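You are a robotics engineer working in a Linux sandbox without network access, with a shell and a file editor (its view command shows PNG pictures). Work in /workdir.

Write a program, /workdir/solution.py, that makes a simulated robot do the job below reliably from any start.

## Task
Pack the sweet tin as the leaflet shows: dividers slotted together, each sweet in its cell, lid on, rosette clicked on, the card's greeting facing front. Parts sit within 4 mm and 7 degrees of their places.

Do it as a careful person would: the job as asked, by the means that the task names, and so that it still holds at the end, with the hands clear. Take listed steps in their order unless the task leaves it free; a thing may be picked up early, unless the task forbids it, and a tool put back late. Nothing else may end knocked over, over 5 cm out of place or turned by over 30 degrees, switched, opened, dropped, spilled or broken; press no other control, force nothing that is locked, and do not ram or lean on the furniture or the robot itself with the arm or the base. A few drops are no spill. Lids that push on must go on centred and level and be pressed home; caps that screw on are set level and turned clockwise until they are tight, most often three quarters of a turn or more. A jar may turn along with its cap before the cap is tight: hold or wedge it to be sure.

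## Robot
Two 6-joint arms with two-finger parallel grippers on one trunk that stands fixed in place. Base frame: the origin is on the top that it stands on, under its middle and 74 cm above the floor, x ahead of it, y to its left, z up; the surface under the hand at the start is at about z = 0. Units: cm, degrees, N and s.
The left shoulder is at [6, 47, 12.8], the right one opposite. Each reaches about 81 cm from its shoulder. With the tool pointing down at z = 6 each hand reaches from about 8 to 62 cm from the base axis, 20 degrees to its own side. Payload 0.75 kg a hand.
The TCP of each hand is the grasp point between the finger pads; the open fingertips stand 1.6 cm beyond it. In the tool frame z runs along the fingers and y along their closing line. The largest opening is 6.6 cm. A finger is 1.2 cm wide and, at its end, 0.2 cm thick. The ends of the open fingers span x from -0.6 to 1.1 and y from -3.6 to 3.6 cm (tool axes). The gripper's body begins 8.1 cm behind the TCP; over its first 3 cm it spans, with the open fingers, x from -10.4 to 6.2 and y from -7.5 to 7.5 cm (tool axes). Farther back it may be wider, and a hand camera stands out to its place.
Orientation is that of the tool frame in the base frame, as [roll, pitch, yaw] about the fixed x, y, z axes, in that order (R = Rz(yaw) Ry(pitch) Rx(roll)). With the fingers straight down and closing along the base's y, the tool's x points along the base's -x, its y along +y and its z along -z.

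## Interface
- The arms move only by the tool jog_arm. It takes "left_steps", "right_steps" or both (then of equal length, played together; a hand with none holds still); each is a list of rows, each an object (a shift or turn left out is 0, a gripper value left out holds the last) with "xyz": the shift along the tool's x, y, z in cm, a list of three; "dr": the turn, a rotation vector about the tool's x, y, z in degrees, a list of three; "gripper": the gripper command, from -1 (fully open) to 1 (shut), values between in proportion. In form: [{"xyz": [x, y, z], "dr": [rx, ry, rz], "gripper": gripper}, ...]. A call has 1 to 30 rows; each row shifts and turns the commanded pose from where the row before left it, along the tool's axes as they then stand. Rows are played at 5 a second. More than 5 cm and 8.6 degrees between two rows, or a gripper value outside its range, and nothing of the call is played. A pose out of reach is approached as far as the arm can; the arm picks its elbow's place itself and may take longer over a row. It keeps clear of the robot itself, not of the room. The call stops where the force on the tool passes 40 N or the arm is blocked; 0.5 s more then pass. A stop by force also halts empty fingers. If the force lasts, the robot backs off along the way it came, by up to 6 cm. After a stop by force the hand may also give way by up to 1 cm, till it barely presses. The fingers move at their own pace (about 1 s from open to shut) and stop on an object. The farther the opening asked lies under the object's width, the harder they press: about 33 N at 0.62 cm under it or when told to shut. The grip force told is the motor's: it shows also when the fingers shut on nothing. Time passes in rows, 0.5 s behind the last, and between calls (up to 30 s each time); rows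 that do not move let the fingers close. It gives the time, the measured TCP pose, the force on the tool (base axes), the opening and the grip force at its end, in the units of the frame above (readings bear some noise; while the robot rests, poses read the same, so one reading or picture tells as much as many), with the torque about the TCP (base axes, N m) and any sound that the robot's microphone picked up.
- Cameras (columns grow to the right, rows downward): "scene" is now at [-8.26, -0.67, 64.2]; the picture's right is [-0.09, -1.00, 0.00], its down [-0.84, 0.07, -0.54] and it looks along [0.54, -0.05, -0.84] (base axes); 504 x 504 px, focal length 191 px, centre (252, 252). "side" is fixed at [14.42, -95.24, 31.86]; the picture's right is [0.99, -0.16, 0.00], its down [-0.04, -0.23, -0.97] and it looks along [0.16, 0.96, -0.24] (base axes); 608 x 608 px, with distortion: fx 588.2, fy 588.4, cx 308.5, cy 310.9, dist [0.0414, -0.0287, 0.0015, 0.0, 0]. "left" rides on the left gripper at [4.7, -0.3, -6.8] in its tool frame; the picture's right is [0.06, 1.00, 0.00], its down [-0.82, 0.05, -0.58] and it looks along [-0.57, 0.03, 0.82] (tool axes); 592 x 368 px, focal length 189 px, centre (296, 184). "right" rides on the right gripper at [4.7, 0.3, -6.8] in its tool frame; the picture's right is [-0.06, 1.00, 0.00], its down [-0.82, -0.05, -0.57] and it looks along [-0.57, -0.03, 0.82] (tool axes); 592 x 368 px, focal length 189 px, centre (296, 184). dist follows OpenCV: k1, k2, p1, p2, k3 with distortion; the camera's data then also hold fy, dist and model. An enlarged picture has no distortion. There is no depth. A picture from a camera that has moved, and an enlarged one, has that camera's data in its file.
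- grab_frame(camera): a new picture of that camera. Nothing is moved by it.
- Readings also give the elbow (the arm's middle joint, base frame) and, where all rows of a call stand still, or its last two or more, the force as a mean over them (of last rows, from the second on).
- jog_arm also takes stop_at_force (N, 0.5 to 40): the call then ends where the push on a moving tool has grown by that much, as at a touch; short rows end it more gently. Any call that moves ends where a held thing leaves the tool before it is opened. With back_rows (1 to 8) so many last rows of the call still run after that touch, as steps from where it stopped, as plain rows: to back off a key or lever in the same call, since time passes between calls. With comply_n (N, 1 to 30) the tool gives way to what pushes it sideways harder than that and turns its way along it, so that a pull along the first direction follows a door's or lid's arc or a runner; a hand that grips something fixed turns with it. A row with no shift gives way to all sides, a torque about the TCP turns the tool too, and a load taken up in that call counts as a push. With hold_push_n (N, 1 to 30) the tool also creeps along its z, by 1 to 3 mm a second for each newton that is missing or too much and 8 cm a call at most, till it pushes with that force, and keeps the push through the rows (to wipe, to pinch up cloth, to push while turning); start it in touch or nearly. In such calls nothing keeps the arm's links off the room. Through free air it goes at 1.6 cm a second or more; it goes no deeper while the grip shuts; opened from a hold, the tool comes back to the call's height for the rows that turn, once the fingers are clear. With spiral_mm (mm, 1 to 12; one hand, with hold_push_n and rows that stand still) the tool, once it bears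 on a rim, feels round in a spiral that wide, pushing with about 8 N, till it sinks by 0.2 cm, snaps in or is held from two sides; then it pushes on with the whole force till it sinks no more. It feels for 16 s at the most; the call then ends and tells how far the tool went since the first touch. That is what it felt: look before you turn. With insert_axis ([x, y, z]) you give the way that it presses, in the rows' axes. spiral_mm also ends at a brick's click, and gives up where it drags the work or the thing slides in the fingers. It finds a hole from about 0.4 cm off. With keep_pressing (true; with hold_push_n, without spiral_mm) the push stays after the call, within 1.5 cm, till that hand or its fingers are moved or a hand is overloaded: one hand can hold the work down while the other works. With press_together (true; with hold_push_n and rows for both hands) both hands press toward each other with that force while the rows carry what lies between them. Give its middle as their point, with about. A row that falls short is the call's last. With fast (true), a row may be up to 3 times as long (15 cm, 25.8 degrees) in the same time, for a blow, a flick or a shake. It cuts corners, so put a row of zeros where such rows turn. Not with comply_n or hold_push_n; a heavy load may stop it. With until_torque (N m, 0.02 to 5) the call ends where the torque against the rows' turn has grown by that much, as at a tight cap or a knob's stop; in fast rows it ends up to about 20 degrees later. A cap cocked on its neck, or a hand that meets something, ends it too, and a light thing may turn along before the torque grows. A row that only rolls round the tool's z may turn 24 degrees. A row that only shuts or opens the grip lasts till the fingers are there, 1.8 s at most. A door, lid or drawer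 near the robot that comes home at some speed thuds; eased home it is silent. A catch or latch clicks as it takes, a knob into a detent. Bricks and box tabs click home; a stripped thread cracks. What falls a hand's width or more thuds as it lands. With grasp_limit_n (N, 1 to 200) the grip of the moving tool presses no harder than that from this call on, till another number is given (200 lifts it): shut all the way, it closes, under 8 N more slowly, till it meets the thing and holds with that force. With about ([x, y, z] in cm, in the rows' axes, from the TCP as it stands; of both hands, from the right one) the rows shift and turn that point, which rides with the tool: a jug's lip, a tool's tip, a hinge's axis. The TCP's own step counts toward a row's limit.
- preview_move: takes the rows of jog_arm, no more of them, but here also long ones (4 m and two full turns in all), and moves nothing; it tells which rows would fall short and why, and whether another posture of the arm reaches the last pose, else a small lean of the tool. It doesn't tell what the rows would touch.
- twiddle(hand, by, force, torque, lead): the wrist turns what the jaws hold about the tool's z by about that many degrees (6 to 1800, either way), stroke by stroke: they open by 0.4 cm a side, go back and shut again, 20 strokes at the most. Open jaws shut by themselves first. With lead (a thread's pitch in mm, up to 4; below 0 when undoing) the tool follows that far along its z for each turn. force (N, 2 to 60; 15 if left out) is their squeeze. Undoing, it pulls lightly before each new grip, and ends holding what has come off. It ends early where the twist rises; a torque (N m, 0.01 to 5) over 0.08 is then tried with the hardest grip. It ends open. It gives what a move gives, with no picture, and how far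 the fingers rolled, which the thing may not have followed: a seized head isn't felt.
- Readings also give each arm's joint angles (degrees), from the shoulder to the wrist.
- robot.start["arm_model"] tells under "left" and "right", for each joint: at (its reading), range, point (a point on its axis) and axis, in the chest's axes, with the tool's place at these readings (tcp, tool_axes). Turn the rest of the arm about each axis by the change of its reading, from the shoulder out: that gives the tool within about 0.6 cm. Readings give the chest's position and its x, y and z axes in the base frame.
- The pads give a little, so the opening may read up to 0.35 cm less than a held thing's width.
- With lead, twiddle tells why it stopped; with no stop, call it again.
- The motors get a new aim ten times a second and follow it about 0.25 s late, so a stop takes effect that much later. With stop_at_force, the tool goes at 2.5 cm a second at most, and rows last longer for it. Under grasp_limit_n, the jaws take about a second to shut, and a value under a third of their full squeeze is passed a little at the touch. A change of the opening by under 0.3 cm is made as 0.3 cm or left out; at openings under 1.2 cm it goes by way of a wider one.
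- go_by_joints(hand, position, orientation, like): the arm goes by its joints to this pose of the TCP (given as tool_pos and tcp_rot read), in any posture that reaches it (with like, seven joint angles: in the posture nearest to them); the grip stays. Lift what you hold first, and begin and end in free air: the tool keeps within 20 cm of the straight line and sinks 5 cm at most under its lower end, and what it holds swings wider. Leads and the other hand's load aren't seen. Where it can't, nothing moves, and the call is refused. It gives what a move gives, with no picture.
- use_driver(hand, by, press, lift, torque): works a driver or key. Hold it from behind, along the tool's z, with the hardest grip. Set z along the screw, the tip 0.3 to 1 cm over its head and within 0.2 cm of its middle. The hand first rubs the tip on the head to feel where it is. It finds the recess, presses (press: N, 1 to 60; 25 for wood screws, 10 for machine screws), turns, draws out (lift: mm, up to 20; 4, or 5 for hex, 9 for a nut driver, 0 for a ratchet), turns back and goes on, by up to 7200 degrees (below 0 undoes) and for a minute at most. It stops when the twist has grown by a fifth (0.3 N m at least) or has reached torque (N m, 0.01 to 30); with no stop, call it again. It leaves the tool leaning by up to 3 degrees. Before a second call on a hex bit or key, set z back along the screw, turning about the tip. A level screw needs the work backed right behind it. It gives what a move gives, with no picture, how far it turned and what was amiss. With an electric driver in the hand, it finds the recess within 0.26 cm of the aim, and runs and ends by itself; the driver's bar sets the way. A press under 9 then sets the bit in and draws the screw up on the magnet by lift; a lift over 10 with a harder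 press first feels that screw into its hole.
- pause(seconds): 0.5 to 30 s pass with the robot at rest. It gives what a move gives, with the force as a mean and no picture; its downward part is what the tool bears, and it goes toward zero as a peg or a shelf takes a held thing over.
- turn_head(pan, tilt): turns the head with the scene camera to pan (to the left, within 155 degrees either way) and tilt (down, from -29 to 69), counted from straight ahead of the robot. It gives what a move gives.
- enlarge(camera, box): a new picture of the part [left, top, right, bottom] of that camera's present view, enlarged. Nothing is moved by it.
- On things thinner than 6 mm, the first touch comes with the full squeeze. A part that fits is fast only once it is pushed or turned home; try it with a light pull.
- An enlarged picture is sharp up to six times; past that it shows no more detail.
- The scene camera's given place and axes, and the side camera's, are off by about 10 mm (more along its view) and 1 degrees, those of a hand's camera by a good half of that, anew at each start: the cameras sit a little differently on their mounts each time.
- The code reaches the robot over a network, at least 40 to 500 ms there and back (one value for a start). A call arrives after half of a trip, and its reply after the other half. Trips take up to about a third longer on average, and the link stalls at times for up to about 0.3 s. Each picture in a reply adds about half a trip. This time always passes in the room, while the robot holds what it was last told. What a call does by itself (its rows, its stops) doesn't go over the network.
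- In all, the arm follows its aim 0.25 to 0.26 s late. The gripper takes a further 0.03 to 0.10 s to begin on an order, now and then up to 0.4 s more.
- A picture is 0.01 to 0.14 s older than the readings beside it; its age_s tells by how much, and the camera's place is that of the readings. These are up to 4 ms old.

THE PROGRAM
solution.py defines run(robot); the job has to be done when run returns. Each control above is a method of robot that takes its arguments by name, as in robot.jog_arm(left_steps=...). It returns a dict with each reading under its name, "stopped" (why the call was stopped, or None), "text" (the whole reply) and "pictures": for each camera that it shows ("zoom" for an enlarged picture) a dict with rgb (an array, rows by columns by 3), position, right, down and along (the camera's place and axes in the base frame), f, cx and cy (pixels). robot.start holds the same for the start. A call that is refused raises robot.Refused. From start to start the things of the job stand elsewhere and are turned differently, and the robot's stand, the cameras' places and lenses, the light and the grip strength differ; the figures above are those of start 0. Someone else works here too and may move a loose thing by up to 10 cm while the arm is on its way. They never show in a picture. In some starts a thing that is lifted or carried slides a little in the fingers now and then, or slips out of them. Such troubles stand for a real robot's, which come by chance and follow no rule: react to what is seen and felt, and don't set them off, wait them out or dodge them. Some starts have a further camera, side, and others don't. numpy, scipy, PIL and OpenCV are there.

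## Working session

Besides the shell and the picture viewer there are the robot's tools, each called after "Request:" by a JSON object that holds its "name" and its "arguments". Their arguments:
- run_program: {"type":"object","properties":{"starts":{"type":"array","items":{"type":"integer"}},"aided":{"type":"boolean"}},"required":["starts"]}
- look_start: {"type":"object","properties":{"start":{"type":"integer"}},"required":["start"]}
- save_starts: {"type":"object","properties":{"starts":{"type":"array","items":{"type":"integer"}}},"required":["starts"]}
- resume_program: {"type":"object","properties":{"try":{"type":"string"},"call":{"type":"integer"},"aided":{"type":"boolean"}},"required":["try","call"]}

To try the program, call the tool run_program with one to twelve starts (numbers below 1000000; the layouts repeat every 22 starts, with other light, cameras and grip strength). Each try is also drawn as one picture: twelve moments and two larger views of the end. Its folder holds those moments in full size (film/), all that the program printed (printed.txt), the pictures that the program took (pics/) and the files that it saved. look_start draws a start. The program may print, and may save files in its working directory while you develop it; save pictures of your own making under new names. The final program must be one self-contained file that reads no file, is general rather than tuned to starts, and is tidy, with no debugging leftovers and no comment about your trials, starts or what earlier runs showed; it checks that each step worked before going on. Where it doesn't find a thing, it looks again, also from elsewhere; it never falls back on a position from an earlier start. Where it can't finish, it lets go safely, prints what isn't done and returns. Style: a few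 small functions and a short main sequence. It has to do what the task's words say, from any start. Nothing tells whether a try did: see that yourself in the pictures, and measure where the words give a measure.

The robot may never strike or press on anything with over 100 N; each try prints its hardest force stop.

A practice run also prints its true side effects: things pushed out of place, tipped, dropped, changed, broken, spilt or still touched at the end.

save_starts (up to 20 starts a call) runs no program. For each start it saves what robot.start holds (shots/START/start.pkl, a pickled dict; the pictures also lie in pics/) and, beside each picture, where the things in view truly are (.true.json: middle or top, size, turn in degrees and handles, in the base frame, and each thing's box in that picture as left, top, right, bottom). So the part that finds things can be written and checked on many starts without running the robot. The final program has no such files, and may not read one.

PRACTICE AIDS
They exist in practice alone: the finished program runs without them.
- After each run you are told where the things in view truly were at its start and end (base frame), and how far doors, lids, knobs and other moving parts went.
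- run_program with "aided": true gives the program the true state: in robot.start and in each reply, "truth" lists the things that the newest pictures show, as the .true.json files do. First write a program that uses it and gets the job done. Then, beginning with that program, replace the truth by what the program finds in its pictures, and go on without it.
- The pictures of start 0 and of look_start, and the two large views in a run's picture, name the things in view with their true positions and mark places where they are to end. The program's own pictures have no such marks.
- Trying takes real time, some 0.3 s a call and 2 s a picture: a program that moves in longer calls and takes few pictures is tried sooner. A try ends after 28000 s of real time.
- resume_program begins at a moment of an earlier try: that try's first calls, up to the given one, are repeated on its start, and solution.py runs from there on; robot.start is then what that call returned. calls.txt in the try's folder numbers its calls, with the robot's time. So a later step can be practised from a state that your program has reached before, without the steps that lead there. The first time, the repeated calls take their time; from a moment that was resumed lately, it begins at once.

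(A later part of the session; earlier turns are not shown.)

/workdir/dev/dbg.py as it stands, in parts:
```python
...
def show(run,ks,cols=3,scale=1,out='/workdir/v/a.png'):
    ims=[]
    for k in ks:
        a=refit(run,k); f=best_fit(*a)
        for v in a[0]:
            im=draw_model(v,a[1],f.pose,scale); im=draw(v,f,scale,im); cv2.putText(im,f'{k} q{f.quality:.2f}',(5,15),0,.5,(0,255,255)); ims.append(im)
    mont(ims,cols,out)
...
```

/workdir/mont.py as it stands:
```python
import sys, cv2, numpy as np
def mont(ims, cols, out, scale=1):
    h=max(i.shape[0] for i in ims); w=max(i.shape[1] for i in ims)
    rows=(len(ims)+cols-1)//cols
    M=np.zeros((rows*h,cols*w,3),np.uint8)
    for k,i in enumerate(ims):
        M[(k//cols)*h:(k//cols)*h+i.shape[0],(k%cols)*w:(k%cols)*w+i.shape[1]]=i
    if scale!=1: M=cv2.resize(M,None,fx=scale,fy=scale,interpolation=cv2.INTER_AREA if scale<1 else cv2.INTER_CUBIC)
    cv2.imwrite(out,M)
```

```bash
cd /workdir; for s in 22 25 35 40; do echo == $s; grep -E "TROUBLE|STATE|Not done|calibrated|^inspect" runs/035_start$s/printed.txt | cut -c1-150 | head -70; done
```

```text
== 22
calibrated right 3 0.56 [ 0.   -0.14 -0.4   0.82  0.66 -1.41] [-0.15 -1.22  0.04  0.    0.    0.05] 3 [ 1.36  0.1  -0.42 -0.15 -0.12  0.17] [0.01 0.01
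calibrated left 6 0.6 [ 0.   -0.3  -0.46  1.22 -3.    0.29] [-1.47 -1.13 -0.02  0.    0.    0.16] 6 [-0.18  0.14  0.07 -0.09 -0.09  0.04] [0.   0.01 0
calibrated right 6 0.8 [ 0.    0.06 -0.45  0.27  0.52 -1.8 ] [-0.31 -1.04  0.1   0.    0.   -0.45] 6 [ 1.37  0.1  -0.44 -0.15 -0.13  0.16] [0.01 0.01 
STATE s0 call 86 time 133.8
inspect long divider 0.72 [-0.01  0.02 -0.04 -0.    0.09 -0.04]
STATE s1 call 133 time 200.0
inspect long divider 0.72 [-0.01 -0.01 -0.04 -0.   -0.13 -0.01]
STATE s2 call 177 time 261.7
TROUBLE the short divider is not where it was
TROUBLE the short divider does not line up
inspect short divider 0.84 [-0.05 -0.16 -0.01 -0.    0.49 -0.06]
STATE s3 call 439 time 596.1
TROUBLE the short divider does not line up
inspect short divider 0.52 [-0.06 -0.01 -0.01 -0.    0.32  0.03]
STATE s4 call 655 time 863.5
inspect short divider 0.87 [-0.08  0.04  0.03 -0.    0.24  0.08]
STATE s5 call 701 time 935.6
inspect carrot barfi 0.95 [-0.11 -0.02  0.28 -0.   -0.    0.  ]
STATE s6 call 755 time 988.7
inspect carrot barfi 0.94 [ 0.08 -0.03  0.24  0.    0.    0.  ]
STATE s7 call 793 time 1047.9
inspect carrot barfi 0.99 [-0.03  0.1  -0.11  0.   -0.    0.  ]
STATE s8 call 828 time 1103.3
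inspect besan laddoo 0.87 [ 0.04 -0.02 -0.04  0.   -0.    0.  ]
STATE s9 call 856 time 1142.3
inspect besan laddoo 0.9 [-0.08  0.1  -0.06 -0.   -0.   -0.  ]
STATE s10 call 896 time 1199.7
inspect besan laddoo 0.93 [ 0.05  0.04  0.06 -0.   -0.    0.  ]
STATE s11 call 933 time 1255.0
inspect pista peda 0.98 [-0.    0.01 -0.12 -0.   -0.    0.  ]
STATE s12 call 965 time 1298.4
inspect pista peda 0.94 [-0.   -0.   -0.11  0.   -0.    0.  ]
STATE s13 call 996 time 1347.3
inspect pista peda 0.99 [ 0.06  0.05 -0.17  0.   -0.    0.  ]
STATE s14 call 1033 time 1401.9
inspect coconut laddoo 0.84 [ 0.04 -0.   -0.08  0.   -0.    0.  ]
STATE s15 call 1065 time 1445.9
inspect coconut laddoo 0.84 [ 0.03 -0.03 -0.09 -0.    0.    0.  ]
STATE s16 call 1097 time 1486.8
inspect coconut laddoo 0.77 [-0.02 -0.11 -0.16 -0.   -0.    0.  ]
STATE s17 call 1130 time 1533.8
TROUBLE no lid is to be seen
TROUBLE no lid is to be seen
TROUBLE no lid is to be seen
TROUBLE no lid is to be seen
TROUBLE no lid is to be seen
TROUBLE no lid is to be seen
Not done, as no lid is to be seen: lid, rosette, card
== 25
calibrated left 3 0.94 [ 0.   -0.7   1.02  4.01 -0.27  0.92] [0.72 0.22 0.04 0.   0.   2.54] 3 [ 0.13 -0.3  -0.89 -0.12 -0.06  0.08] [0.01 0.01 0.03]
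calibrated left 6 0.5 [ 0.    0.2  -0.42  4.4   0.63  1.76] [0.62 1.28 0.09 0.   0.   1.57] 6 [ 0.13 -0.3  -0.87 -0.11 -0.04  0.1 ] [0.01 0.01 0.01]
calibrated right 6 0.84 [ 0.    0.08 -0.8   2.91  0.36  0.9 ] [-0.06  1.19  0.11  0.    0.   -1.54] 6 [-0.54 -0.44  0.43 -0.04  0.2   0.15] [0.   0.01
STATE s0 call 86 time 143.3
inspect long divider 0.7 [ 0.04 -0.01 -0.08  0.    0.13  0.13]
STATE s1 call 129 time 212.4
inspect long divider 0.69 [ 0.01 -0.06 -0.09  0.   -0.02  0.11]
STATE s2 call 173 time 281.7
TROUBLE the short divider is not where it was
inspect short divider 0.87 [-0.03  0.1   0.03  0.    0.01 -0.05]
STATE s3 call 248 time 383.5
inspect short divider 0.99 [-0.05  0.08  0.02  0.    0.24  0.11]
STATE s4 call 289 time 446.1
inspect short divider 1.0 [-0.01  0.06  0.02  0.   -0.08 -0.05]
STATE s5 call 338 time 518.6
TROUBLE no hand can bring the carrot barfi to its place
TROUBLE the left arm fell short: stopped in row 6 (left hand): the held thing left the tool; the commanded pose is now the measured one
inspect carrot barfi 0.92 [ 1.08 -0.08  0.11  0.   -0.   -0.  ]
TROUBLE the fingers did not close on the carrot barfi
inspect carrot barfi 0.94 [ 1.04 -0.05  0.07  0.   -0.   -0.  ]
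TROUBLE the fingers did not close on the carrot barfi
inspect carrot barfi 0.94 [ 1.07 -0.03  0.05  0.   -0.   -0.  ]
TROUBLE the fingers did not close on the carrot barfi
inspect carrot barfi 0.94 [ 1.08 -0.04  0.08  0.    0.   -0.  ]
TROUBLE the fingers did not close on the carrot barfi
Not done, as the fingers did not close on the carrot barfi: carrot barfi, carrot barfi, carrot barfi, besan laddoo, besan laddoo, besan laddoo, pista 
== 35
calibrated left 3 0.39 [ 0.    0.   -0.07  1.42  4.08  0.8 ] [ 1.01 -0.87  0.04  0.    0.    0.14] 3 [-0.07 -0.17  0.31  0.04  0.2  -0.01] [0.   0.   
calibrated left 6 0.57 [ 0.   -0.17 -0.01  1.44  3.75  1.27] [ 0.77 -0.59  0.01  0.    0.   -0.25] 6 [-0.07 -0.17  0.32  0.02  0.21 -0.01] [0.   0.01 
calibrated right 6 0.76 [ 0.    0.21 -0.07  0.76  1.54  1.44] [-0.13 -0.6   0.07  0.    0.   -1.28] 6 [ 0.81  0.65  0.35  0.27  0.02 -0.31] [0.01 0.01
STATE s0 call 88 time 152.0
inspect long divider 0.71 [ 0.03  0.02  0.07 -0.    0.34  0.17]
STATE s1 call 152 time 247.7
inspect long divider 0.78 [ 0.02  0.    0.03 -0.    0.22  0.01]
STATE s2 call 197 time 318.6
TROUBLE the short divider is not where it was
inspect short divider 0.82 [ 0.04 -0.02  0.02 -0.    0.37 -0.08]
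STATE s3 call 264 time 426.9
inspect short divider 0.63 [ 0.04 -0.01  0.01 -0.    0.2  -0.09]
STATE s4 call 314 time 507.8
inspect short divider 0.83 [-0.03  0.01  0.02 -0.   -0.13 -0.06]
STATE s5 call 357 time 579.3
inspect carrot barfi 1.0 [-0.03 -0.05 -0.05 -0.   -0.    0.  ]
STATE s6 call 424 time 642.2
inspect carrot barfi 0.97 [ 0.01  0.02 -0.    0.   -0.   -0.  ]
STATE s7 call 455 time 694.0
TROUBLE the left arm fell short: out of reach
inspect carrot barfi 1.0 [-0.01 -0.03 -0.1   0.   -0.   -0.  ]
STATE s8 call 515 time 780.1
inspect besan laddoo 0.87 [ 0.04 -0.04 -0.11  0.   -0.   -0.  ]
STATE s9 call 547 time 831.3
inspect besan laddoo 0.89 [-0.03  0.03 -0.1  -0.   -0.   -0.  ]
STATE s10 call 578 time 883.2
inspect besan laddoo 0.88 [-0.02  0.    0.06  0.   -0.   -0.  ]
STATE s11 call 609 time 935.1
inspect pista peda 0.99 [ 0.09 -0.01 -0.09  0.   -0.   -0.  ]
STATE s12 call 639 time 983.6
inspect pista peda 0.97 [ 0.04 -0.01 -0.11  0.   -0.    0.  ]
STATE s13 call 677 time 1045.6
inspect pista peda 0.99 [ 0.11 -0.06 -0.16  0.   -0.   -0.  ]
STATE s14 call 708 time 1095.3
inspect coconut laddoo 0.81 [ 0.07  0.01 -0.09 -0.   -0.    0.  ]
STATE s15 call 736 time 1140.9
inspect coconut laddoo 0.81 [-0.03  0.12 -0.23 -0.    0.    0.  ]
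STATE s16 call 766 time 1185.5
inspect coconut laddoo 0.8 [ 0.1  -0.02 -0.3   0.   -0.   -0.  ]
STATE s17 call 798 time 1238.6
TROUBLE no lid is to be seen
TROUBLE no lid is to be seen
TROUBLE no lid is to be seen
TROUBLE no lid is to be seen
TROUBLE no lid is to be seen
TROUBLE no lid is to be seen
Not done, as no lid is to be seen: lid, rosette, card
== 40
calibrated left 3 1.16 [ 0.    0.14 -0.08  1.66  1.6   4.02] [-1.52  1.46 -0.03  0.    0.    0.88] 3 [ 0.3  -0.25 -0.63 -0.2   0.07  0.37] [0.01 0.01 
calibrated left 6 0.65 [ 0.    0.37 -0.19  1.77  1.63  2.88] [-1.4   1.14  0.11  0.    0.    1.88] 6 [ 0.29 -0.25 -0.61 -0.22  0.04  0.34] [0.01 0.02 
calibrated right 6 0.81 [ 0.   -0.24 -0.09  5.49 -1.02 -0.77] [-1.37  0.78  0.07  0.    0.   -0.97] 6 [ 0.17  0.1  -1.06  0.1  -0.04 -0.25] [0.   0.01
STATE s0 call 86 time 141.2
inspect long divider 0.79 [ 0.04  0.09 -0.03 -0.    0.38  0.06]
STATE s1 call 166 time 247.4
inspect long divider 0.72 [ 0.04 -0.01 -0.   -0.   -0.02 -0.01]
STATE s2 call 220 time 322.0
TROUBLE the short divider is not where it was
inspect short divider 0.76 [-0.04 -0.01 -0.   -0.    0.59  0.07]
STATE s3 call 292 time 430.3
inspect short divider 0.5 [-0.03  0.07  0.04  0.    0.35  0.05]
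STATE s4 call 343 time 507.0
inspect short divider 0.8 [-0.09 -0.04 -0.01 -0.    0.43  0.1 ]
STATE s5 call 391 time 579.7
inspect carrot barfi 0.98 [-0.03  0.05  0.36  0.   -0.    0.  ]
inspect carrot barfi 0.93 [-0.04  0.02 -0.03 -0.    0.    0.  ]
STATE s6 call 468 time 667.6
inspect carrot barfi 0.96 [ 0.13 -0.02  0.35  0.   -0.    0.  ]
STATE s7 call 525 time 758.9
inspect carrot barfi 1.0 [ 0.14 -0.13 -0.08  0.   -0.   -0.  ]
STATE s8 call 558 time 812.5
inspect besan laddoo 0.86 [ 0.01 -0.08 -0.05  0.   -0.   -0.  ]
STATE s9 call 588 time 858.2
inspect besan laddoo 0.88 [-0.04  0.04 -0.07  0.   -0.    0.  ]
STATE s10 call 621 time 910.3
inspect besan laddoo 0.9 [ 0.01 -0.   -0.05 -0.   -0.    0.  ]
STATE s11 call 657 time 965.0
inspect pista peda 0.98 [ 0.05 -0.05 -0.15 -0.   -0.   -0.  ]
STATE s12 call 694 time 1020.3
inspect pista peda 0.99 [-0.09 -0.05 -0.1   0.    0.   -0.  ]
STATE s13 call 726 time 1069.7
inspect pista peda 0.98 [ 0.14  0.04 -0.07 -0.   -0.   -0.  ]
STATE s14 call 768 time 1135.0
inspect coconut laddoo 0.76 [-0.07  0.02  0.03  0.   -0.   -0.  ]
STATE s15 call 808 time 1199.1
TROUBLE the left arm fell short: stopped in row 7 (left hand): the held thing left the tool; the commanded pose is now the measured one
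inspect coconut laddoo 0.79 [-0.08  0.08 -0.14  0.    0.    0.  ]
STATE s16 call 871 time 1287.9
TROUBLE the left arm fell short: stopped in row 7 (left hand): the held thing left the tool; the commanded pose is now the measured one
inspect coconut laddoo 0.66 [ 0.13 -0.19 -0.28 -0.   -0.   -0.  ]
STATE s17 call 933 time 1381.3
TROUBLE no hand can bring the lid to its place
TROUBLE no lid is to be seen
TROUBLE no lid is to be seen
TROUBLE no lid is to be seen
TROUBLE no lid is to be seen
TROUBLE the tin is not where it was
Not done, as the tin is not where it was: lid, rosette, card
```

```bash
cd /workdir; cat dev/dbg.py dev/base.py
```

```text
from sol import *
import pickle, json, glob, sys
sys.path.insert(0,'/workdir')
from mont import mont
np.set_printoptions(precision=2,suppress=True,linewidth=180)
def bgr(view,scale=1): return cv2.resize(np.clip(view.rgb[...,::-1],0,255).astype(np.uint8),None,fx=scale,fy=scale,interpolation=cv2.INTER_CUBIC)
def dot(im,p,c,scale,r=1): cv2.circle(im,tuple(np.round((p+.5)*scale-.5).astype(int).tolist()),r,c,-1)
def draw(view,fit=None,scale=1,im=None):
    if im is None: im=bgr(view,scale)
    for t in getattr(fit,'traces',[]):
        if t.view is view:
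            for p,e in zip(view.pixels(apply(fit.pose,t.points)),t.misses(fit.pose)): dot(im,p,(0,255,0) if abs(e)<.6 else (255,255,0) if e>0 else (255,0,255),scale,0 if scale<2 else 1)
    return im
def draw_model(view,thing,T,scale=1,im=None,c=(255,0,0)):
    if im is None: im=bgr(view,scale)
    P=np.vstack([outline(view,m.parts((inv(T)@view.place)[:3,3]),T)[0] for m in (thing,*thing.fittings)])
    for p in view.pixels(apply(T,P)): dot(im,p,c,scale,0 if scale<2 else 1)
    return im
def truth(n):
    T={}
    for f in glob.glob(f'/workdir/shots/{n%22}/pics/*.true.json'):
        for t in json.load(open(f))['things']: T[(t['name'],tuple(t['centre']))]=t
    return list(T.values())
def load(run): return pickle.load(open(glob.glob(f'/workdir/runs/{run}*/log.pkl')[0],'rb'))
def scene_views(n):
    log=load(f'007_start{n}'); P=[list(r['pictures'].values())[0] for k,_,r,_ in log if k in('grab_frame','enlarge')]
    S=Camera(None); V=[S.view(p) for p in P]
    c=search(V[:1],TIN,(30,0),(22,25),cell=.3); S.balance(V[0],c[0]); V=[S.view(p) for p in P]
    f=Fit(V[1:],TIN,c[0],FREE,1.5); S.levelling=on_table(f.pose)@inv(f.pose)
    return [S.view(p) for p in P],on_table(f.pose),f
def sdf(view,parts,T,px):
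    out=[]
    for p in parts:
        c=in_front(apply(inv(view.place)@T,p))
        if len(c)<3: continue
        a=view.project(c); a=a[cv2.convexHull(a.astype(np.float32),returnPoints=False)[:,0]]
        d=np.roll(a,-1,0)-a; n=d[:,::-1]*[1,-1]/(norm(d,axis=1)[:,None]+1e-9)
        out.append((px@n.T-(a*n).sum(1)).max(1))
    return np.min(out,0)
def shape_fit(groups,make,p0,spread,rounds=4,slack=.6,ps=.3):
    """groups: list of [views, pose]"""
    p0=np.array(p0,float); p=p0.copy(); n=len(p); T0=[g[1] for g in groups]; X=np.zeros((len(groups),6))
    for it in range(rounds):
        th=make(*p); data=[]; fits=[]
        for g,(V,T) in enumerate(groups):
            T=T0[g]@pose(*X[g]); f=Fit(V,th,T,np.zeros(6),slack); fits.append(f)
            for v in V:
                P,N=outline(v,th.parts((inv(T)@v.place)[:3,3]),T); u=th.shows(P,(inv(T)@v.place)[:3,3]); P,N=P[u],N[u]
                if len(P)==0: continue
                px=v.pixels(apply(T,P)); off,_=find_edges(v,px,N,th,max(3,int(slack/2**it*v.f/norm((inv(T)@v.place)[:3,3])))); ok=np.isfinite(off)
                data.append((g,v,(px+N*off[:,None])[ok]))
        def fun(z):
            th=make(*(p0+z[:n])); return np.concatenate([sdf(v,th.parts((inv(T0[g])@v.place)[:3,3]),T0[g]@pose(*z[n+6*g:n+6*g+6]),px) for g,v,px in data])
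        z,A=least_squares(fun,np.r_[p-p0,X.ravel()],np.r_[np.ones(n)*ps,np.tile(np.maximum(spread,1e-3),len(groups))],max(1.5,8/2**it),4)
        p=p0+z[:n]; X=z[n:].reshape(-1,6); r=fun(z)
    print('shape',np.round(p,3).tolist(),len(r),(abs(r)<1.5).mean().round(2),r[abs(r)<1.5].std().round(2))
    return make(*p),[T@pose(*x) for T,x in zip(T0,X)]
def mosaics():
    for d in sorted(glob.glob('/workdir/runs/014_*')+glob.glob('/workdir/runs/007_*'),key=lambda d:int(d.split('start')[1])):
        log=pickle.load(open(d+'/log.pkl','rb'))
        yield int(d.split('start')[1]),[list(r['pictures'].values())[0] for k,_,r,_ in log if k in('grab_frame','enlarge')],d
import sol, os
TR={'n':0,'on':True}
def keep(v):
    if not hasattr(v,'file') or not os.path.exists(f'fits/{v.file}'):
        TR['v']=TR.get('v',0)+1; v.file=f"v{TR['v']}.png"; cv2.imwrite('fits/'+v.file,v.rgb.round().clip(0,255).astype(np.uint8),[cv2.IMWRITE_PNG_COMPRESSION,1])
    return v.file,v.f,v.centre,v.place,v.robot_row
def note(f,views,thing,guess,spread,slack=1.,covers=(),pivot=(0,0,0),enough=0,also=()):
    if not TR['on'] or isinstance(thing,Fingers): return
    TR['n']+=1; os.makedirs('fits',exist_ok=True)
    if len(views)<=3: print(f"  #{TR['n']} {thing.name} q{f.quality:.2f} w{f.weakest:.2f} n{f.seen} d",twist(inv(guess)@f.pose))
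    elif f.quality>.5: print(f"  #{TR['n']} scene {thing.name} q{f.quality:.2f} n{f.seen}",twist(f.pose)[[0,1,2,5]])
    pickle.dump(([keep(v) for v in views],thing.name if not thing.fittings else thing.fittings[0].bodies,guess,spread,slack,list(covers),pivot),open(f"fits/{TR['n']}.pkl",'wb'))
def trace():
    init,best=sol.Fit.__init__,sol.best_fit
    def new(self,*a,**k):
        init(self,*a,**k); note(self,*a,**k)
    def newbest(*a,**k):
        on=TR['on']; TR['on']=False
        try: f=best(*a,**k)
        finally: TR['on']=on
        note(f,*a,**k); return f
    sol.Fit.__init__=new; sol.best_fit=newbest
def checkpoints(robot):
    persist=sol.persist
    def new(bench,*a):
        persist(bench,*a); views=bench.views; bench.views=[]; loose=bench.loose; bench.loose={}
        W=[(c,c.wide) for c in (bench.scene,*[x.camera for x in bench.arms])]
        for c,_ in W: c.wide=None
        save_state(robot,bench,'s%d'%len(bench.packed)); bench.views=views; bench.loose=loose
        for c,w in W: c.wide=w
        sys.stdout.flush()
    sol.persist=new
def go_on(robot,run,k):
    call=int([l for l in open(glob.glob(f'/workdir/runs/{run}*/printed.txt')[0]) if l.startswith(f'STATE s{k} ')][0].split()[3])
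    b=load_state(robot,run,f's{k}',call)
    for a in b.arms: a.take(robot.jog_arm(left_steps=[{}]))
    return b
def things(): return {t.name:t for t in (TIN,GLAZED_TIN,CLOSED_TIN,LID,CARD,LONG,SHORT,ROSETTE,*SWEETS.values())}
def refit(run,k):
    V,name,guess,spread,slack,covers,P=pickle.load(open(glob.glob(f'/workdir/runs/{run}*/fits/{k}.pkl')[0],'rb'))
    d=glob.glob(f'/workdir/runs/{run}*/fits/')[0]
    W=V; V=[View({'rgb':cv2.imread(d+a) if isinstance(a,str) else a,'f':f,'cx':c[0]+.5,'cy':c[1]+.5},p) for a,f,c,p,*_ in V]
    for v,w in zip(V,W): v.robot_row=w[4] if len(w)>4 else 0
    if isinstance(name,str): th=things()[name]
    else: th=Tin(Grid([])); th.fittings[0].bodies=name
    return V,th,guess,spread,slack,covers,P
def show(run,ks,cols=3,scale=1,out='/workdir/v/a.png'):
    ims=[]
    for k in ks:
        a=refit(run,k); f=best_fit(*a)
        for v in a[0]:
            im=draw_model(v,a[1],f.pose,scale); im=draw(v,f,scale,im); cv2.putText(im,f'{k} q{f.quality:.2f}',(5,15),0,.5,(0,255,255)); ims.append(im)
    mont(ims,cols,out)
def save_state(robot,bench,tag,**extra):
    objs=[bench,bench.scene,*bench.arms,*[a.camera for a in bench.arms]]
    for o in objs: o.robot=None
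    pickle.dump((bench,extra,TR['n']),open(f'state_{tag}.pkl','wb'))
    for o in objs: o.robot=robot
    print('STATE',tag,'call',len(robot.log)-1+TR.get('base',0),'time',max(a.reply['time'] for a in bench.arms))
def load_state(robot,run,tag,call=0):
    TR['base']=call
    bench,extra,n=pickle.load(open(glob.glob(f'/workdir/runs/{run}*/state_{tag}.pkl')[0],'rb'))
    for o in [bench,bench.scene,*bench.arms,*[a.camera for a in bench.arms]]: o.robot=robot
    T=things(); bench.packed=[(T[t.name],p) for t,p in bench.packed]; bench.loose={T[t.name]:v for t,v in bench.loose.items()}
    for a in bench.arms: a.load=getattr(a,'load',None); a.command=None
    bench.ready=getattr(bench,'ready',True); bench.errand=getattr(bench,'errand',None)
    if bench.errand: bench.errand.thing=T[bench.errand.thing.name]
    return bench
def basin(run,k,amp,n=10,spread=None,slack=None):
    V,th,g,sp,sl,cv,pv=refit(run,k); rng=np.random.default_rng(0)
    sp=sp if spread is None else spread; sl=slack or sl
    f0=Fit(V,th,g,sp,sl,cv,pv); print(k,th.name,'q%.2f'%f0.quality,f0.seen,twist(inv(g)@f0.pose),f0.doubt)
    F=[Fit(V,th,f0.pose@pose(*rng.uniform(-1,1,6)*amp),sp,sl,cv,pv) for _ in range(n)]
    print('   ',' '.join(f'{f.quality*100:.0f}:{apart(th,f.pose,f0.pose):.2f}' for f in F))
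import functools
@functools.lru_cache(None)
def pic_files(run):
    F=sorted([f for f in glob.glob(f'/workdir/runs/{run}*/pics/*.png') if '/000_' not in f],key=lambda f:int(f.split('/')[-1].split('_')[0]))
    K=[i for i,l in enumerate(load(run)) if l[0] in('grab_frame','enlarge')]
    return dict(zip(K,F))
def pic(run,call):
    f=pic_files(run)[call]
    p=json.load(open(f[:-4]+'.json')); p['rgb']=cv2.imread(f)[...,::-1]; return p
import numpy as np, cv2, pickle
from scipy.spatial.transform import Rotation as Rot
def pose(p=(0,0,0), R=None):
    T=np.eye(4); T[:3,3]=p
    if R is not None: T[:3,:3]=R
    return T
def rotv(v): return Rot.from_rotvec(v).as_matrix()
def eul(e): return Rot.from_euler('xyz',e,degrees=True).as_matrix()
def down(yaw=0): return eul([180,0,180+yaw])
inv=np.linalg.inv
def vec(T): return np.r_[T[:3,3],Rot.from_matrix(T[:3,:3]).as_rotvec(degrees=True)]
class Kin:
    def __init__(s,start,h):
        m=start['arm_model'][h]; k=[0,1,3,4,5,6]; s.k=k
        c=np.array(start['chest position'])
        s.q0=np.radians(m['at'])[k]; s.pt=np.array(m['point'])[k]+c
        s.ax=np.array(m['axis'])[k]; s.ax/=np.linalg.norm(s.ax,axis=1)[:,None]
        s.T0=pose(np.array(m['tcp'])+c,Rot.from_matrix(np.array(m['tool_axes']).T).as_matrix())
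    def fk(s,q):
        T=np.eye(4); A=[];P=[]
        for a,p,d in zip(s.ax,s.pt,q-s.q0):
            A.append(T[:3,:3]@a); P.append(T[:3,:3]@p+T[:3,3])
            R=rotv(a*d); T=T@pose(p-R@p,R)
        T=T@s.T0; A=np.array(A); P=np.array(P)
        return T,np.vstack([np.cross(A,T[:3,3]-P).T,A.T])
    def ik(s,T,q):
        q=np.array(q,float)
        for _ in range(30):
            F,J=s.fk(q)
            e=np.r_[T[:3,3]-F[:3,3],Rot.from_matrix(T[:3,:3]@F[:3,:3].T).as_rotvec()]
            d=np.linalg.solve(J.T@J+1e-6*np.eye(6),J.T@e); q+=d*min(1,0.3/(abs(d).max()+1e-12))
            if abs(d).max()<1e-7: break
        return q
class Rec:
    def __init__(s,robot): s.r=robot; s.start=robot.start; s.Refused=robot.Refused; s.log=[('start',{},robot.start,{})]; s.note={}
    def __getattr__(s,n):
        def f(**k):
            r=getattr(s.r,n)(**k); s.log.append((n,k,{a:b for a,b in r.items() if a!='pictures'},dict(s.note))); return r
        return f
    def save(s): pickle.dump(s.log,open('log.pkl','wb'))
class Arm:
    def __init__(s,robot,h):
        s.robot=robot; s.h=h; s.kin=Kin(robot.start,h); s.r=robot.start; s.cmd=s.read()
    def read(s): return pose(s.r[s.h+'_tool_pos'],eul(s.r[s.h+'_tcp_rot']))
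    def go(s,T):
        s.robot.note[s.h]=T.copy()
        s.r=s.robot.go_by_joints(hand=s.h,position=T[:3,3].tolist(),orientation=Rot.from_matrix(T[:3,:3]).as_euler('xyz',degrees=True).tolist()); s.cmd=T.copy()
    def jog(s,T,step=2.0,still=0,**kw):
        d=vec(inv(s.cmd)@T); n=int(max(1,np.ceil(np.linalg.norm(d[:3])/step),np.ceil(np.linalg.norm(d[3:])/8)))
        rows=[];A=s.cmd
        for i in range(1,n+1):
            B=s.cmd@pose(d[:3]*i/n,rotv(np.radians(d[3:])*i/n)); v=vec(inv(A)@B); A=B
            rows.append({'xyz':v[:3].tolist(),'dr':v[3:].tolist()})
        s.robot.note[s.h]=T.copy()
        s.r=s.robot.jog_arm(**{s.h+'_steps':rows+[{}]*still},**kw); s.cmd=T.copy()
        if s.r['stopped']: print('STOP',s.r['stopped'])
    def grip(s,g,**kw):
        s.r=s.robot.jog_arm(**{s.h+'_steps':[{'gripper':g}]},**kw)
    def show(s,tag=''):
        r=s.r;h=s.h
        print(tag,r['time'],r[h+'_tool_pos'],r[h+'_tcp_rot'],r[h+'_ft_force'],r[h+'_grip_width'],r[h+'_finger_force'],r['stopped'],[l for l in r['text'].split('\n') if not l.startswith(('left','right','time','chest','head'))])
def proj(p, X):
    d=np.asarray(X,float)-p['position']; z=d@p['along']
    return np.stack([p['cx']+p['f']*(d@p['right'])/z, p['cy']+p['f']*(d@p['down'])/z],-1)
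def zoom(robot,cam,p,X,w):
    u,v=proj(p,X); H,W=p['rgb'].shape[:2]; h=w*H/W
    u=min(max(u,w/2),W-w/2); v=min(max(v,h/2),H-h/2)
    return robot.enlarge(camera=cam,box=[int(u-w/2),int(v-h/2),int(u-w/2)+int(w),int(v-h/2)+int(h)])['pictures']['zoom']
def gravity(kin,q):
    T=np.eye(4); A=[];P=[]
    for a,p,d in zip(kin.ax,kin.pt,q-kin.q0):
        A.append(T[:3,:3]@a); P.append(T[:3,:3]@p+T[:3,3]); R=rotv(a*d); T=T@pose(p-R@p,R)
    T=T@kin.T0
    masses=[(1,0.8,0.3*P[1]+0.7*P[2]),(2,0.73,0.4*P[2]+0.6*P[4]),(4,0.12,0.5*(P[4]+P[5])),(5,0.6,T[:3,:3]@[-0.7,0,-9.5]+T[:3,3])]
    return np.array([sum(-0.098*m*np.cross(A[j],c-P[j])[2] for k,m,c in masses if k>=j) for j in range(6)])
```

```bash
cd /workdir; for s in 22 25 35 40; do echo == $s; awk '/STATE s2 /,/STATE s3 /' runs/035_start$s/printed.txt | cut -c1-170 | head -$([ $s = 22 ] && echo 75 || echo 16); done
```

```text
== 22
STATE s2 call 177 time 261.7
  #54 scene short divider q0.93 n268 [ 19.68 -28.62   0.58  89.95]
  #55 scene short divider q0.93 n262 [ 23.1  -28.64   0.51  89.93]
  #56 scene short divider q0.93 n263 [ 26.49 -28.64   0.54  89.98]
  #57 scene short divider q0.90 n300 [42.12 21.76  0.52 90.22]
  #58 scene short divider q0.89 n211 [45.77 21.8   0.35 90.24]
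  #61 scene short divider q0.69 n301 [41.97 28.61  0.69 90.07]
  #63 scene short divider q0.65 n233 [45.58 28.7   0.54 90.11]
plan short divider left 0.55 [ 42.12  21.76   0.52  -0.     0.   -89.78] [19.98  2.84  0.6   0.    0.   -0.86] [  0. -10.   0.]
  #64 short divider q0.16 w0.12 n448 d [-2.73  0.45 -0.22  0.    0.    2.42]
TROUBLE the short divider is not where it was
  #65 tin q0.98 w0.90 n622 d [-0.    0.87  0.    0.05 -0.02  2.26]
tin [ 19.87  -2.74   0.    -0.    -0.   -90.74] berth [ 20.   -2.6   0.    0.    0.  -90. ]
  #66 scene short divider q0.93 n267 [ 19.7  -28.64   0.56  89.94]
  #67 scene short divider q0.93 n258 [ 23.1  -28.64   0.53  89.91]
  #68 scene short divider q0.93 n258 [ 26.5  -28.65   0.53  89.93]
plan short divider right 0.51 [ 19.7  -28.64   0.56   0.     0.    89.94] [19.95  2.76  0.6   0.    0.   -0.74] [  0. -10.   0.]
  #76 short divider q0.85 w0.74 n397 d [ 0.05  0.1   0.08 -0.   -0.   -0.11]
  #77 short divider q0.87 w0.72 n411 d [ 0.02  0.01 -0.03 -0.   -0.   -0.05]
  #78 short divider q0.79 w0.74 n402 d [ 0.   -0.01 -0.02 -0.   -0.    0.01]
took short divider 0.07 [-0.02 -0.1  -0.03 -0.01  0.08 -0.24]
  #79 tin q0.79 w0.63 n399 d [ 0.06  0.05 -0.02 -0.14 -0.96 -0.23]
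  #80 short divider q0.99 w0.76 n355 d [-0.07 -0.03 -0.   -0.15  0.01 -0.29]
stage 0 miss [-0.32  0.08  0.36  0.93 -0.14 -0.03] held [ 3.07 -0.03 -3.68 -0.17  9.92 -0.27]
  #81 tin q0.84 w0.73 n410 d [ 0.03 -0.02  0.01 -0.12 -0.97 -0.  ]
  #82 short divider q1.00 w0.84 n351 d [-0.    0.01  0.    0.04  0.01 -0.06]
stage 0 miss [-0.09  0.09 -0.05  0.23  0.25 -0.14] held [ 3.07 -0.02 -3.67 -0.14  9.93 -0.34]
  #83 tin q0.83 w0.73 n417 d [-0.04  0.03 -0.   -0.16 -1.04 -0.05]
  #84 short divider q0.82 w0.74 n352 d [-0.18  0.    0.03 -0.   -0.3   0.  ]
stage 1 miss [-0.27  0.05  0.    0.24 -0.32  0.12] held [ 2.9  -0.02 -3.61 -0.15  9.63 -0.34]
  #85 tin q0.83 w0.74 n425 d [ 0.01 -0.   -0.02 -0.17 -0.99  0.02]
  #86 short divider q0.77 w0.74 n357 d [-0.21 -0.    0.03 -0.02 -0.39  0.04]
stage 1 miss [-0.29  0.06  0.04  0.02 -0.36  0.1 ] held [ 2.69 -0.02 -3.55 -0.16  9.24 -0.29]
  #87 tin q0.83 w0.73 n430 d [-0.06  0.2  -0.02 -0.21 -1.05 -0.73]
  #88 short divider q0.75 w0.68 n359 d [ 0.02  0.   -0.    0.01  0.02 -0.  ]
stage 1 miss [-0.27 -0.   -0.08  0.09  0.03  0.69] held [ 2.71 -0.01 -3.56 -0.15  9.26 -0.29]
  #89 tin q0.82 w0.72 n425 d [-0.03  0.2   0.01 -0.19 -1.08 -0.67]
  #90 short divider q0.77 w0.68 n362 d [ 0.   -0.01 -0.   -0.04 -0.03 -0.17]
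stage 1 miss [-0.27  0.04 -0.09  0.01  0.    0.45] held [ 2.72 -0.03 -3.56 -0.2   9.23 -0.46]
  #91 tin q0.83 w0.72 n428 d [-0.04  0.22  0.01 -0.19 -0.97 -0.68]
  #92 short divider q0.76 w0.74 n359 d [-0.03  0.    0.   -0.02 -0.08  0.05]
stage 1 miss [-0.29  0.   -0.    0.03 -0.01  0.69] held [ 2.69 -0.03 -3.55 -0.22  9.15 -0.41]
  #93 tin q0.80 w0.69 n430 d [-0.05  0.17 -0.01 -0.2  -0.97 -0.57]
  #94 short divider q0.75 w0.73 n361 d [ 0.01  0.01 -0.    0.05  0.    0.08]
stage 1 miss [-0.29  0.02 -0.02  0.11  0.02  0.65] held [ 2.69 -0.02 -3.55 -0.17  9.15 -0.33]
  #95 tin q0.82 w0.70 n429 d [-0.08  0.23 -0.01 -0.2  -1.06 -0.74]
  #96 short divider q0.76 w0.73 n362 d [ 0.   -0.   -0.    0.02 -0.01 -0.04]
stage 1 miss [-0.29 -0.02 -0.03  0.09  0.08  0.62] held [ 2.7  -0.02 -3.56 -0.16  9.14 -0.38]
  #97 tin q0.81 w0.69 n429 d [-0.05  0.2  -0.   -0.21 -0.94 -0.65]
  #98 short divider q0.76 w0.72 n363 d [-0.   -0.01 -0.   -0.04 -0.01  0.03]
stage 1 miss [-0.28 -0.01 -0.03 -0.01 -0.05  0.66] held [ 2.7  -0.03 -3.56 -0.2   9.13 -0.35]
  #99 tin q0.83 w0.72 n433 d [-0.07  0.41 -0.   -0.22 -1.05 -1.37]
  #100 short divider q0.76 w0.68 n359 d [ 0.03  0.01 -0.01  0.02  0.02  0.05]
stage 1 miss [-0.27 -0.13 -0.12  0.04 -0.01  1.17] held [ 2.72 -0.02 -3.57 -0.18  9.15 -0.29]
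  #101 tin q0.85 w0.77 n419 d [ 0.11  0.53 -0.01 -0.21 -1.09 -0.97]
  #102 short divider q0.82 w0.66 n355 d [ 0.11 -0.   -0.01 -0.01  0.08  0.03]
stage 1 miss [-0.32  0.12  0.1   0.05 -0.11  1.05] held [ 2.84 -0.02 -3.59 -0.18  9.23 -0.27]
TROUBLE the short divider does not line up
  #103 tin q0.97 w0.91 n655 d [-0.18  1.02 -0.01  0.07 -0.08 -1.22]
tin [ 22.13  -2.63   0.    -0.    -0.   -97.22] berth [ 20.   -3.4   0.    0.    0.  -90. ]
  #104 tin q1.00 w0.88 n300 d [-0.18  0.04 -0.07  0.    0.   -0.17]
  #105 tin q0.96 w0.79 n281 d [-0.    0.01  0.01  0.    0.    0.09]
  #106 tin q0.92 w0.75 n166 d [ 0.01  0.04 -0.    0.    0.    0.01]
took tin 0.26 [-0.04 -0.03 -0.07  0.05 -0.13 -0.07]
  #107 tin q0.99 w0.91 n669 d [ 0.07  0.6   0.02 -0.11  0.17 -2.55]
  #108 tin q0.83 w0.70 n438 d [ 0.06  0.01 -0.01 -0.18 -0.95 -0.22]
  #109 short divider q1.00 w0.84 n341 d [ 0.26  0.   -0.04  0.    0.45 -0.06]
stage 0 miss [ 0.38 -0.06  0.33  0.83  0.16  0.09] held [ 3.08 -0.02 -3.67 -0.18  9.67 -0.33]
  #110 tin q0.83 w0.73 n413 d [ 0.01  0.03  0.   -0.12 -0.97 -0.07]
  #111 short divider q1.00 w0.83 n350 d [ 0.    0.01 -0.    0.04  0.01 -0.03]
stage 0 miss [-0.02  0.07  0.06  0.22 -0.19  0.08] held [ 3.08 -0.02 -3.67 -0.15  9.69 -0.36]
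  #112 tin q0.79 w0.68 n419 d [-0.01  0.    0.   -0.17 -0.99 -0.03]
  #113 short divider q0.93 w0.25 n348 d [ 0.13 -0.01  0.08  0.   -1.08  0.  ]
stage 1 miss [ 0.13  0.11  0.21  0.29 -1.13 -0.03] held [ 3.22 -0.02 -3.61 -0.15  8.61 -0.36]
  #114 tin q0.84 w0.77 n415 d [-0.02  0.01 -0.01 -0.14 -1.01 -0.01]
== 25
STATE s2 call 173 time 281.7
  #54 scene short divider q0.92 n332 [ 24.54 -22.01   0.51  89.92]
  #55 scene short divider q0.91 n327 [ 31.32 -22.     0.51  89.9 ]
  #56 scene short divider q0.90 n330 [ 27.88 -21.96   0.59  89.93]
  #58 scene short divider q0.86 n145 [50.62 28.8   0.49 89.88]
  #59 scene short divider q0.85 n182 [47.   28.76  0.6  89.98]
plan short divider left 0.41 [ 47.    28.76   0.6   -0.     0.   -90.02] [ 16.31   2.39   0.6    0.     0.   -89.58] [  0. -10.   0.]
  #64 short divider q0.08 w0.00 n392 d [ 0.    0.62 -0.66 -0.   -0.   -0.79]
TROUBLE the short divider is not where it was
  #65 tin q0.99 w0.92 n679 d [0.41 0.28 0.02 0.03 0.05 0.36]
tin [21.81  2.38  0.    0.    0.    0.36] berth [22.   1.6  0.   0.   0.   0. ]
  #66 scene short divider q0.90 n333 [ 24.52 -21.99   0.6   89.98]
  #67 scene short divider q0.89 n330 [ 27.88 -21.96   0.64  89.96]
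  #68 scene short divider q0.91 n328 [ 31.32 -21.99   0.55  89.93]
plan short divider right 0.32 [ 24.52 -21.99   0.6    0.     0.    89.98] [16.31  2.35  0.6   0.    0.   90.36] [  0. -10.   0.]
  #76 short divider q0.93 w0.84 n481 d [ 0.09  0.02  0.1   0.   -0.   -0.18]
== 35
STATE s2 call 197 time 318.6
  #60 scene short divider q0.92 n344 [ 24.11 -18.91   0.7   89.31]
  #61 scene short divider q0.93 n339 [ 27.53 -18.97   0.63  89.26]
  #62 scene short divider q0.93 n333 [ 30.91 -18.99   0.65  89.33]
  #63 scene short divider q0.91 n128 [50.76 31.49  0.54 89.22]
  #64 scene short divider q0.86 n173 [47.25 31.55  0.54 89.38]
  #68 scene short divider q0.53 n183 [ 41.95 -12.98   0.32  -0.7 ]
plan short divider left 0.59 [ 47.25  31.55   0.54  -0.     0.   -90.62] [19.55  8.37  0.6   0.    0.    0.76] [  0. -10.   0.]
  #70 short divider q0.04 w0.00 n449 d [ 0.02  0.31  0.03 -0.   -0.   -3.89]
TROUBLE the short divider is not where it was
  #71 tin q0.95 w0.90 n674 d [-0.09  0.61 -0.   -0.02  0.01 -2.26]
tin [ 19.61   2.82   0.     0.     0.   -89.26] berth [ 20.    2.2   0.    0.    0.  -90. ]
  #72 scene short divider q0.92 n337 [ 30.88 -18.98   0.7   89.43]
  #73 scene short divider q0.93 n345 [ 24.18 -18.97   0.58  89.39]
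  #74 scene short divider q0.92 n339 [ 27.52 -18.96   0.66  89.33]
  #77 scene short divider q0.54 n186 [ 42.03 -12.99   0.25  -0.73]
== 40
STATE s2 call 220 time 322.0
  #68 scene short divider q0.90 n336 [ 23.24 -21.45   0.68  90.95]
  #69 scene short divider q0.91 n326 [ 29.98 -21.32   0.73  91.08]
  #70 scene short divider q0.89 n329 [ 26.61 -21.38   0.71  91.  ]
  #71 scene short divider q0.81 n204 [32.54 41.43  0.67  0.79]
  #72 scene short divider q0.84 n199 [32.55 45.01  0.54  0.8 ]
  #73 scene short divider q0.59 n183 [40.16 41.65  0.5   0.84]
  #75 scene short divider q0.83 n176 [38.09 45.18  0.42  0.89]
plan short divider left 0.4 [38.09 45.18  0.42 -0.    0.    0.89] [19.97  7.48  0.6   0.    0.    1.16] [  0. -10.   0.]
  #78 short divider q0.03 w0.00 n414 d [-0.01 -0.25 -0.03  0.    0.   -1.64]
TROUBLE the short divider is not where it was
  #79 tin q0.98 w0.91 n676 d [-0.15  0.74  0.    0.03 -0.01 -1.97]
tin [ 20.03   1.99   0.     0.     0.   -88.97] berth [ 20.   2.   0.   0.   0. -90.]
  #80 scene short divider q0.91 n327 [ 30.05 -21.35   0.53  91.  ]
  #81 scene short divider q0.89 n323 [ 26.61 -21.39   0.61  90.97]
  #82 scene short divider q0.89 n330 [ 23.24 -21.46   0.58  90.98]
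```

```bash
cd /workdir; mkdir -p v; python -c "
import sys; sys.path.insert(0,'dev')
from dbg import *
show('035_start22',[82,86],3,1)
"
```

```text
(no output)
```

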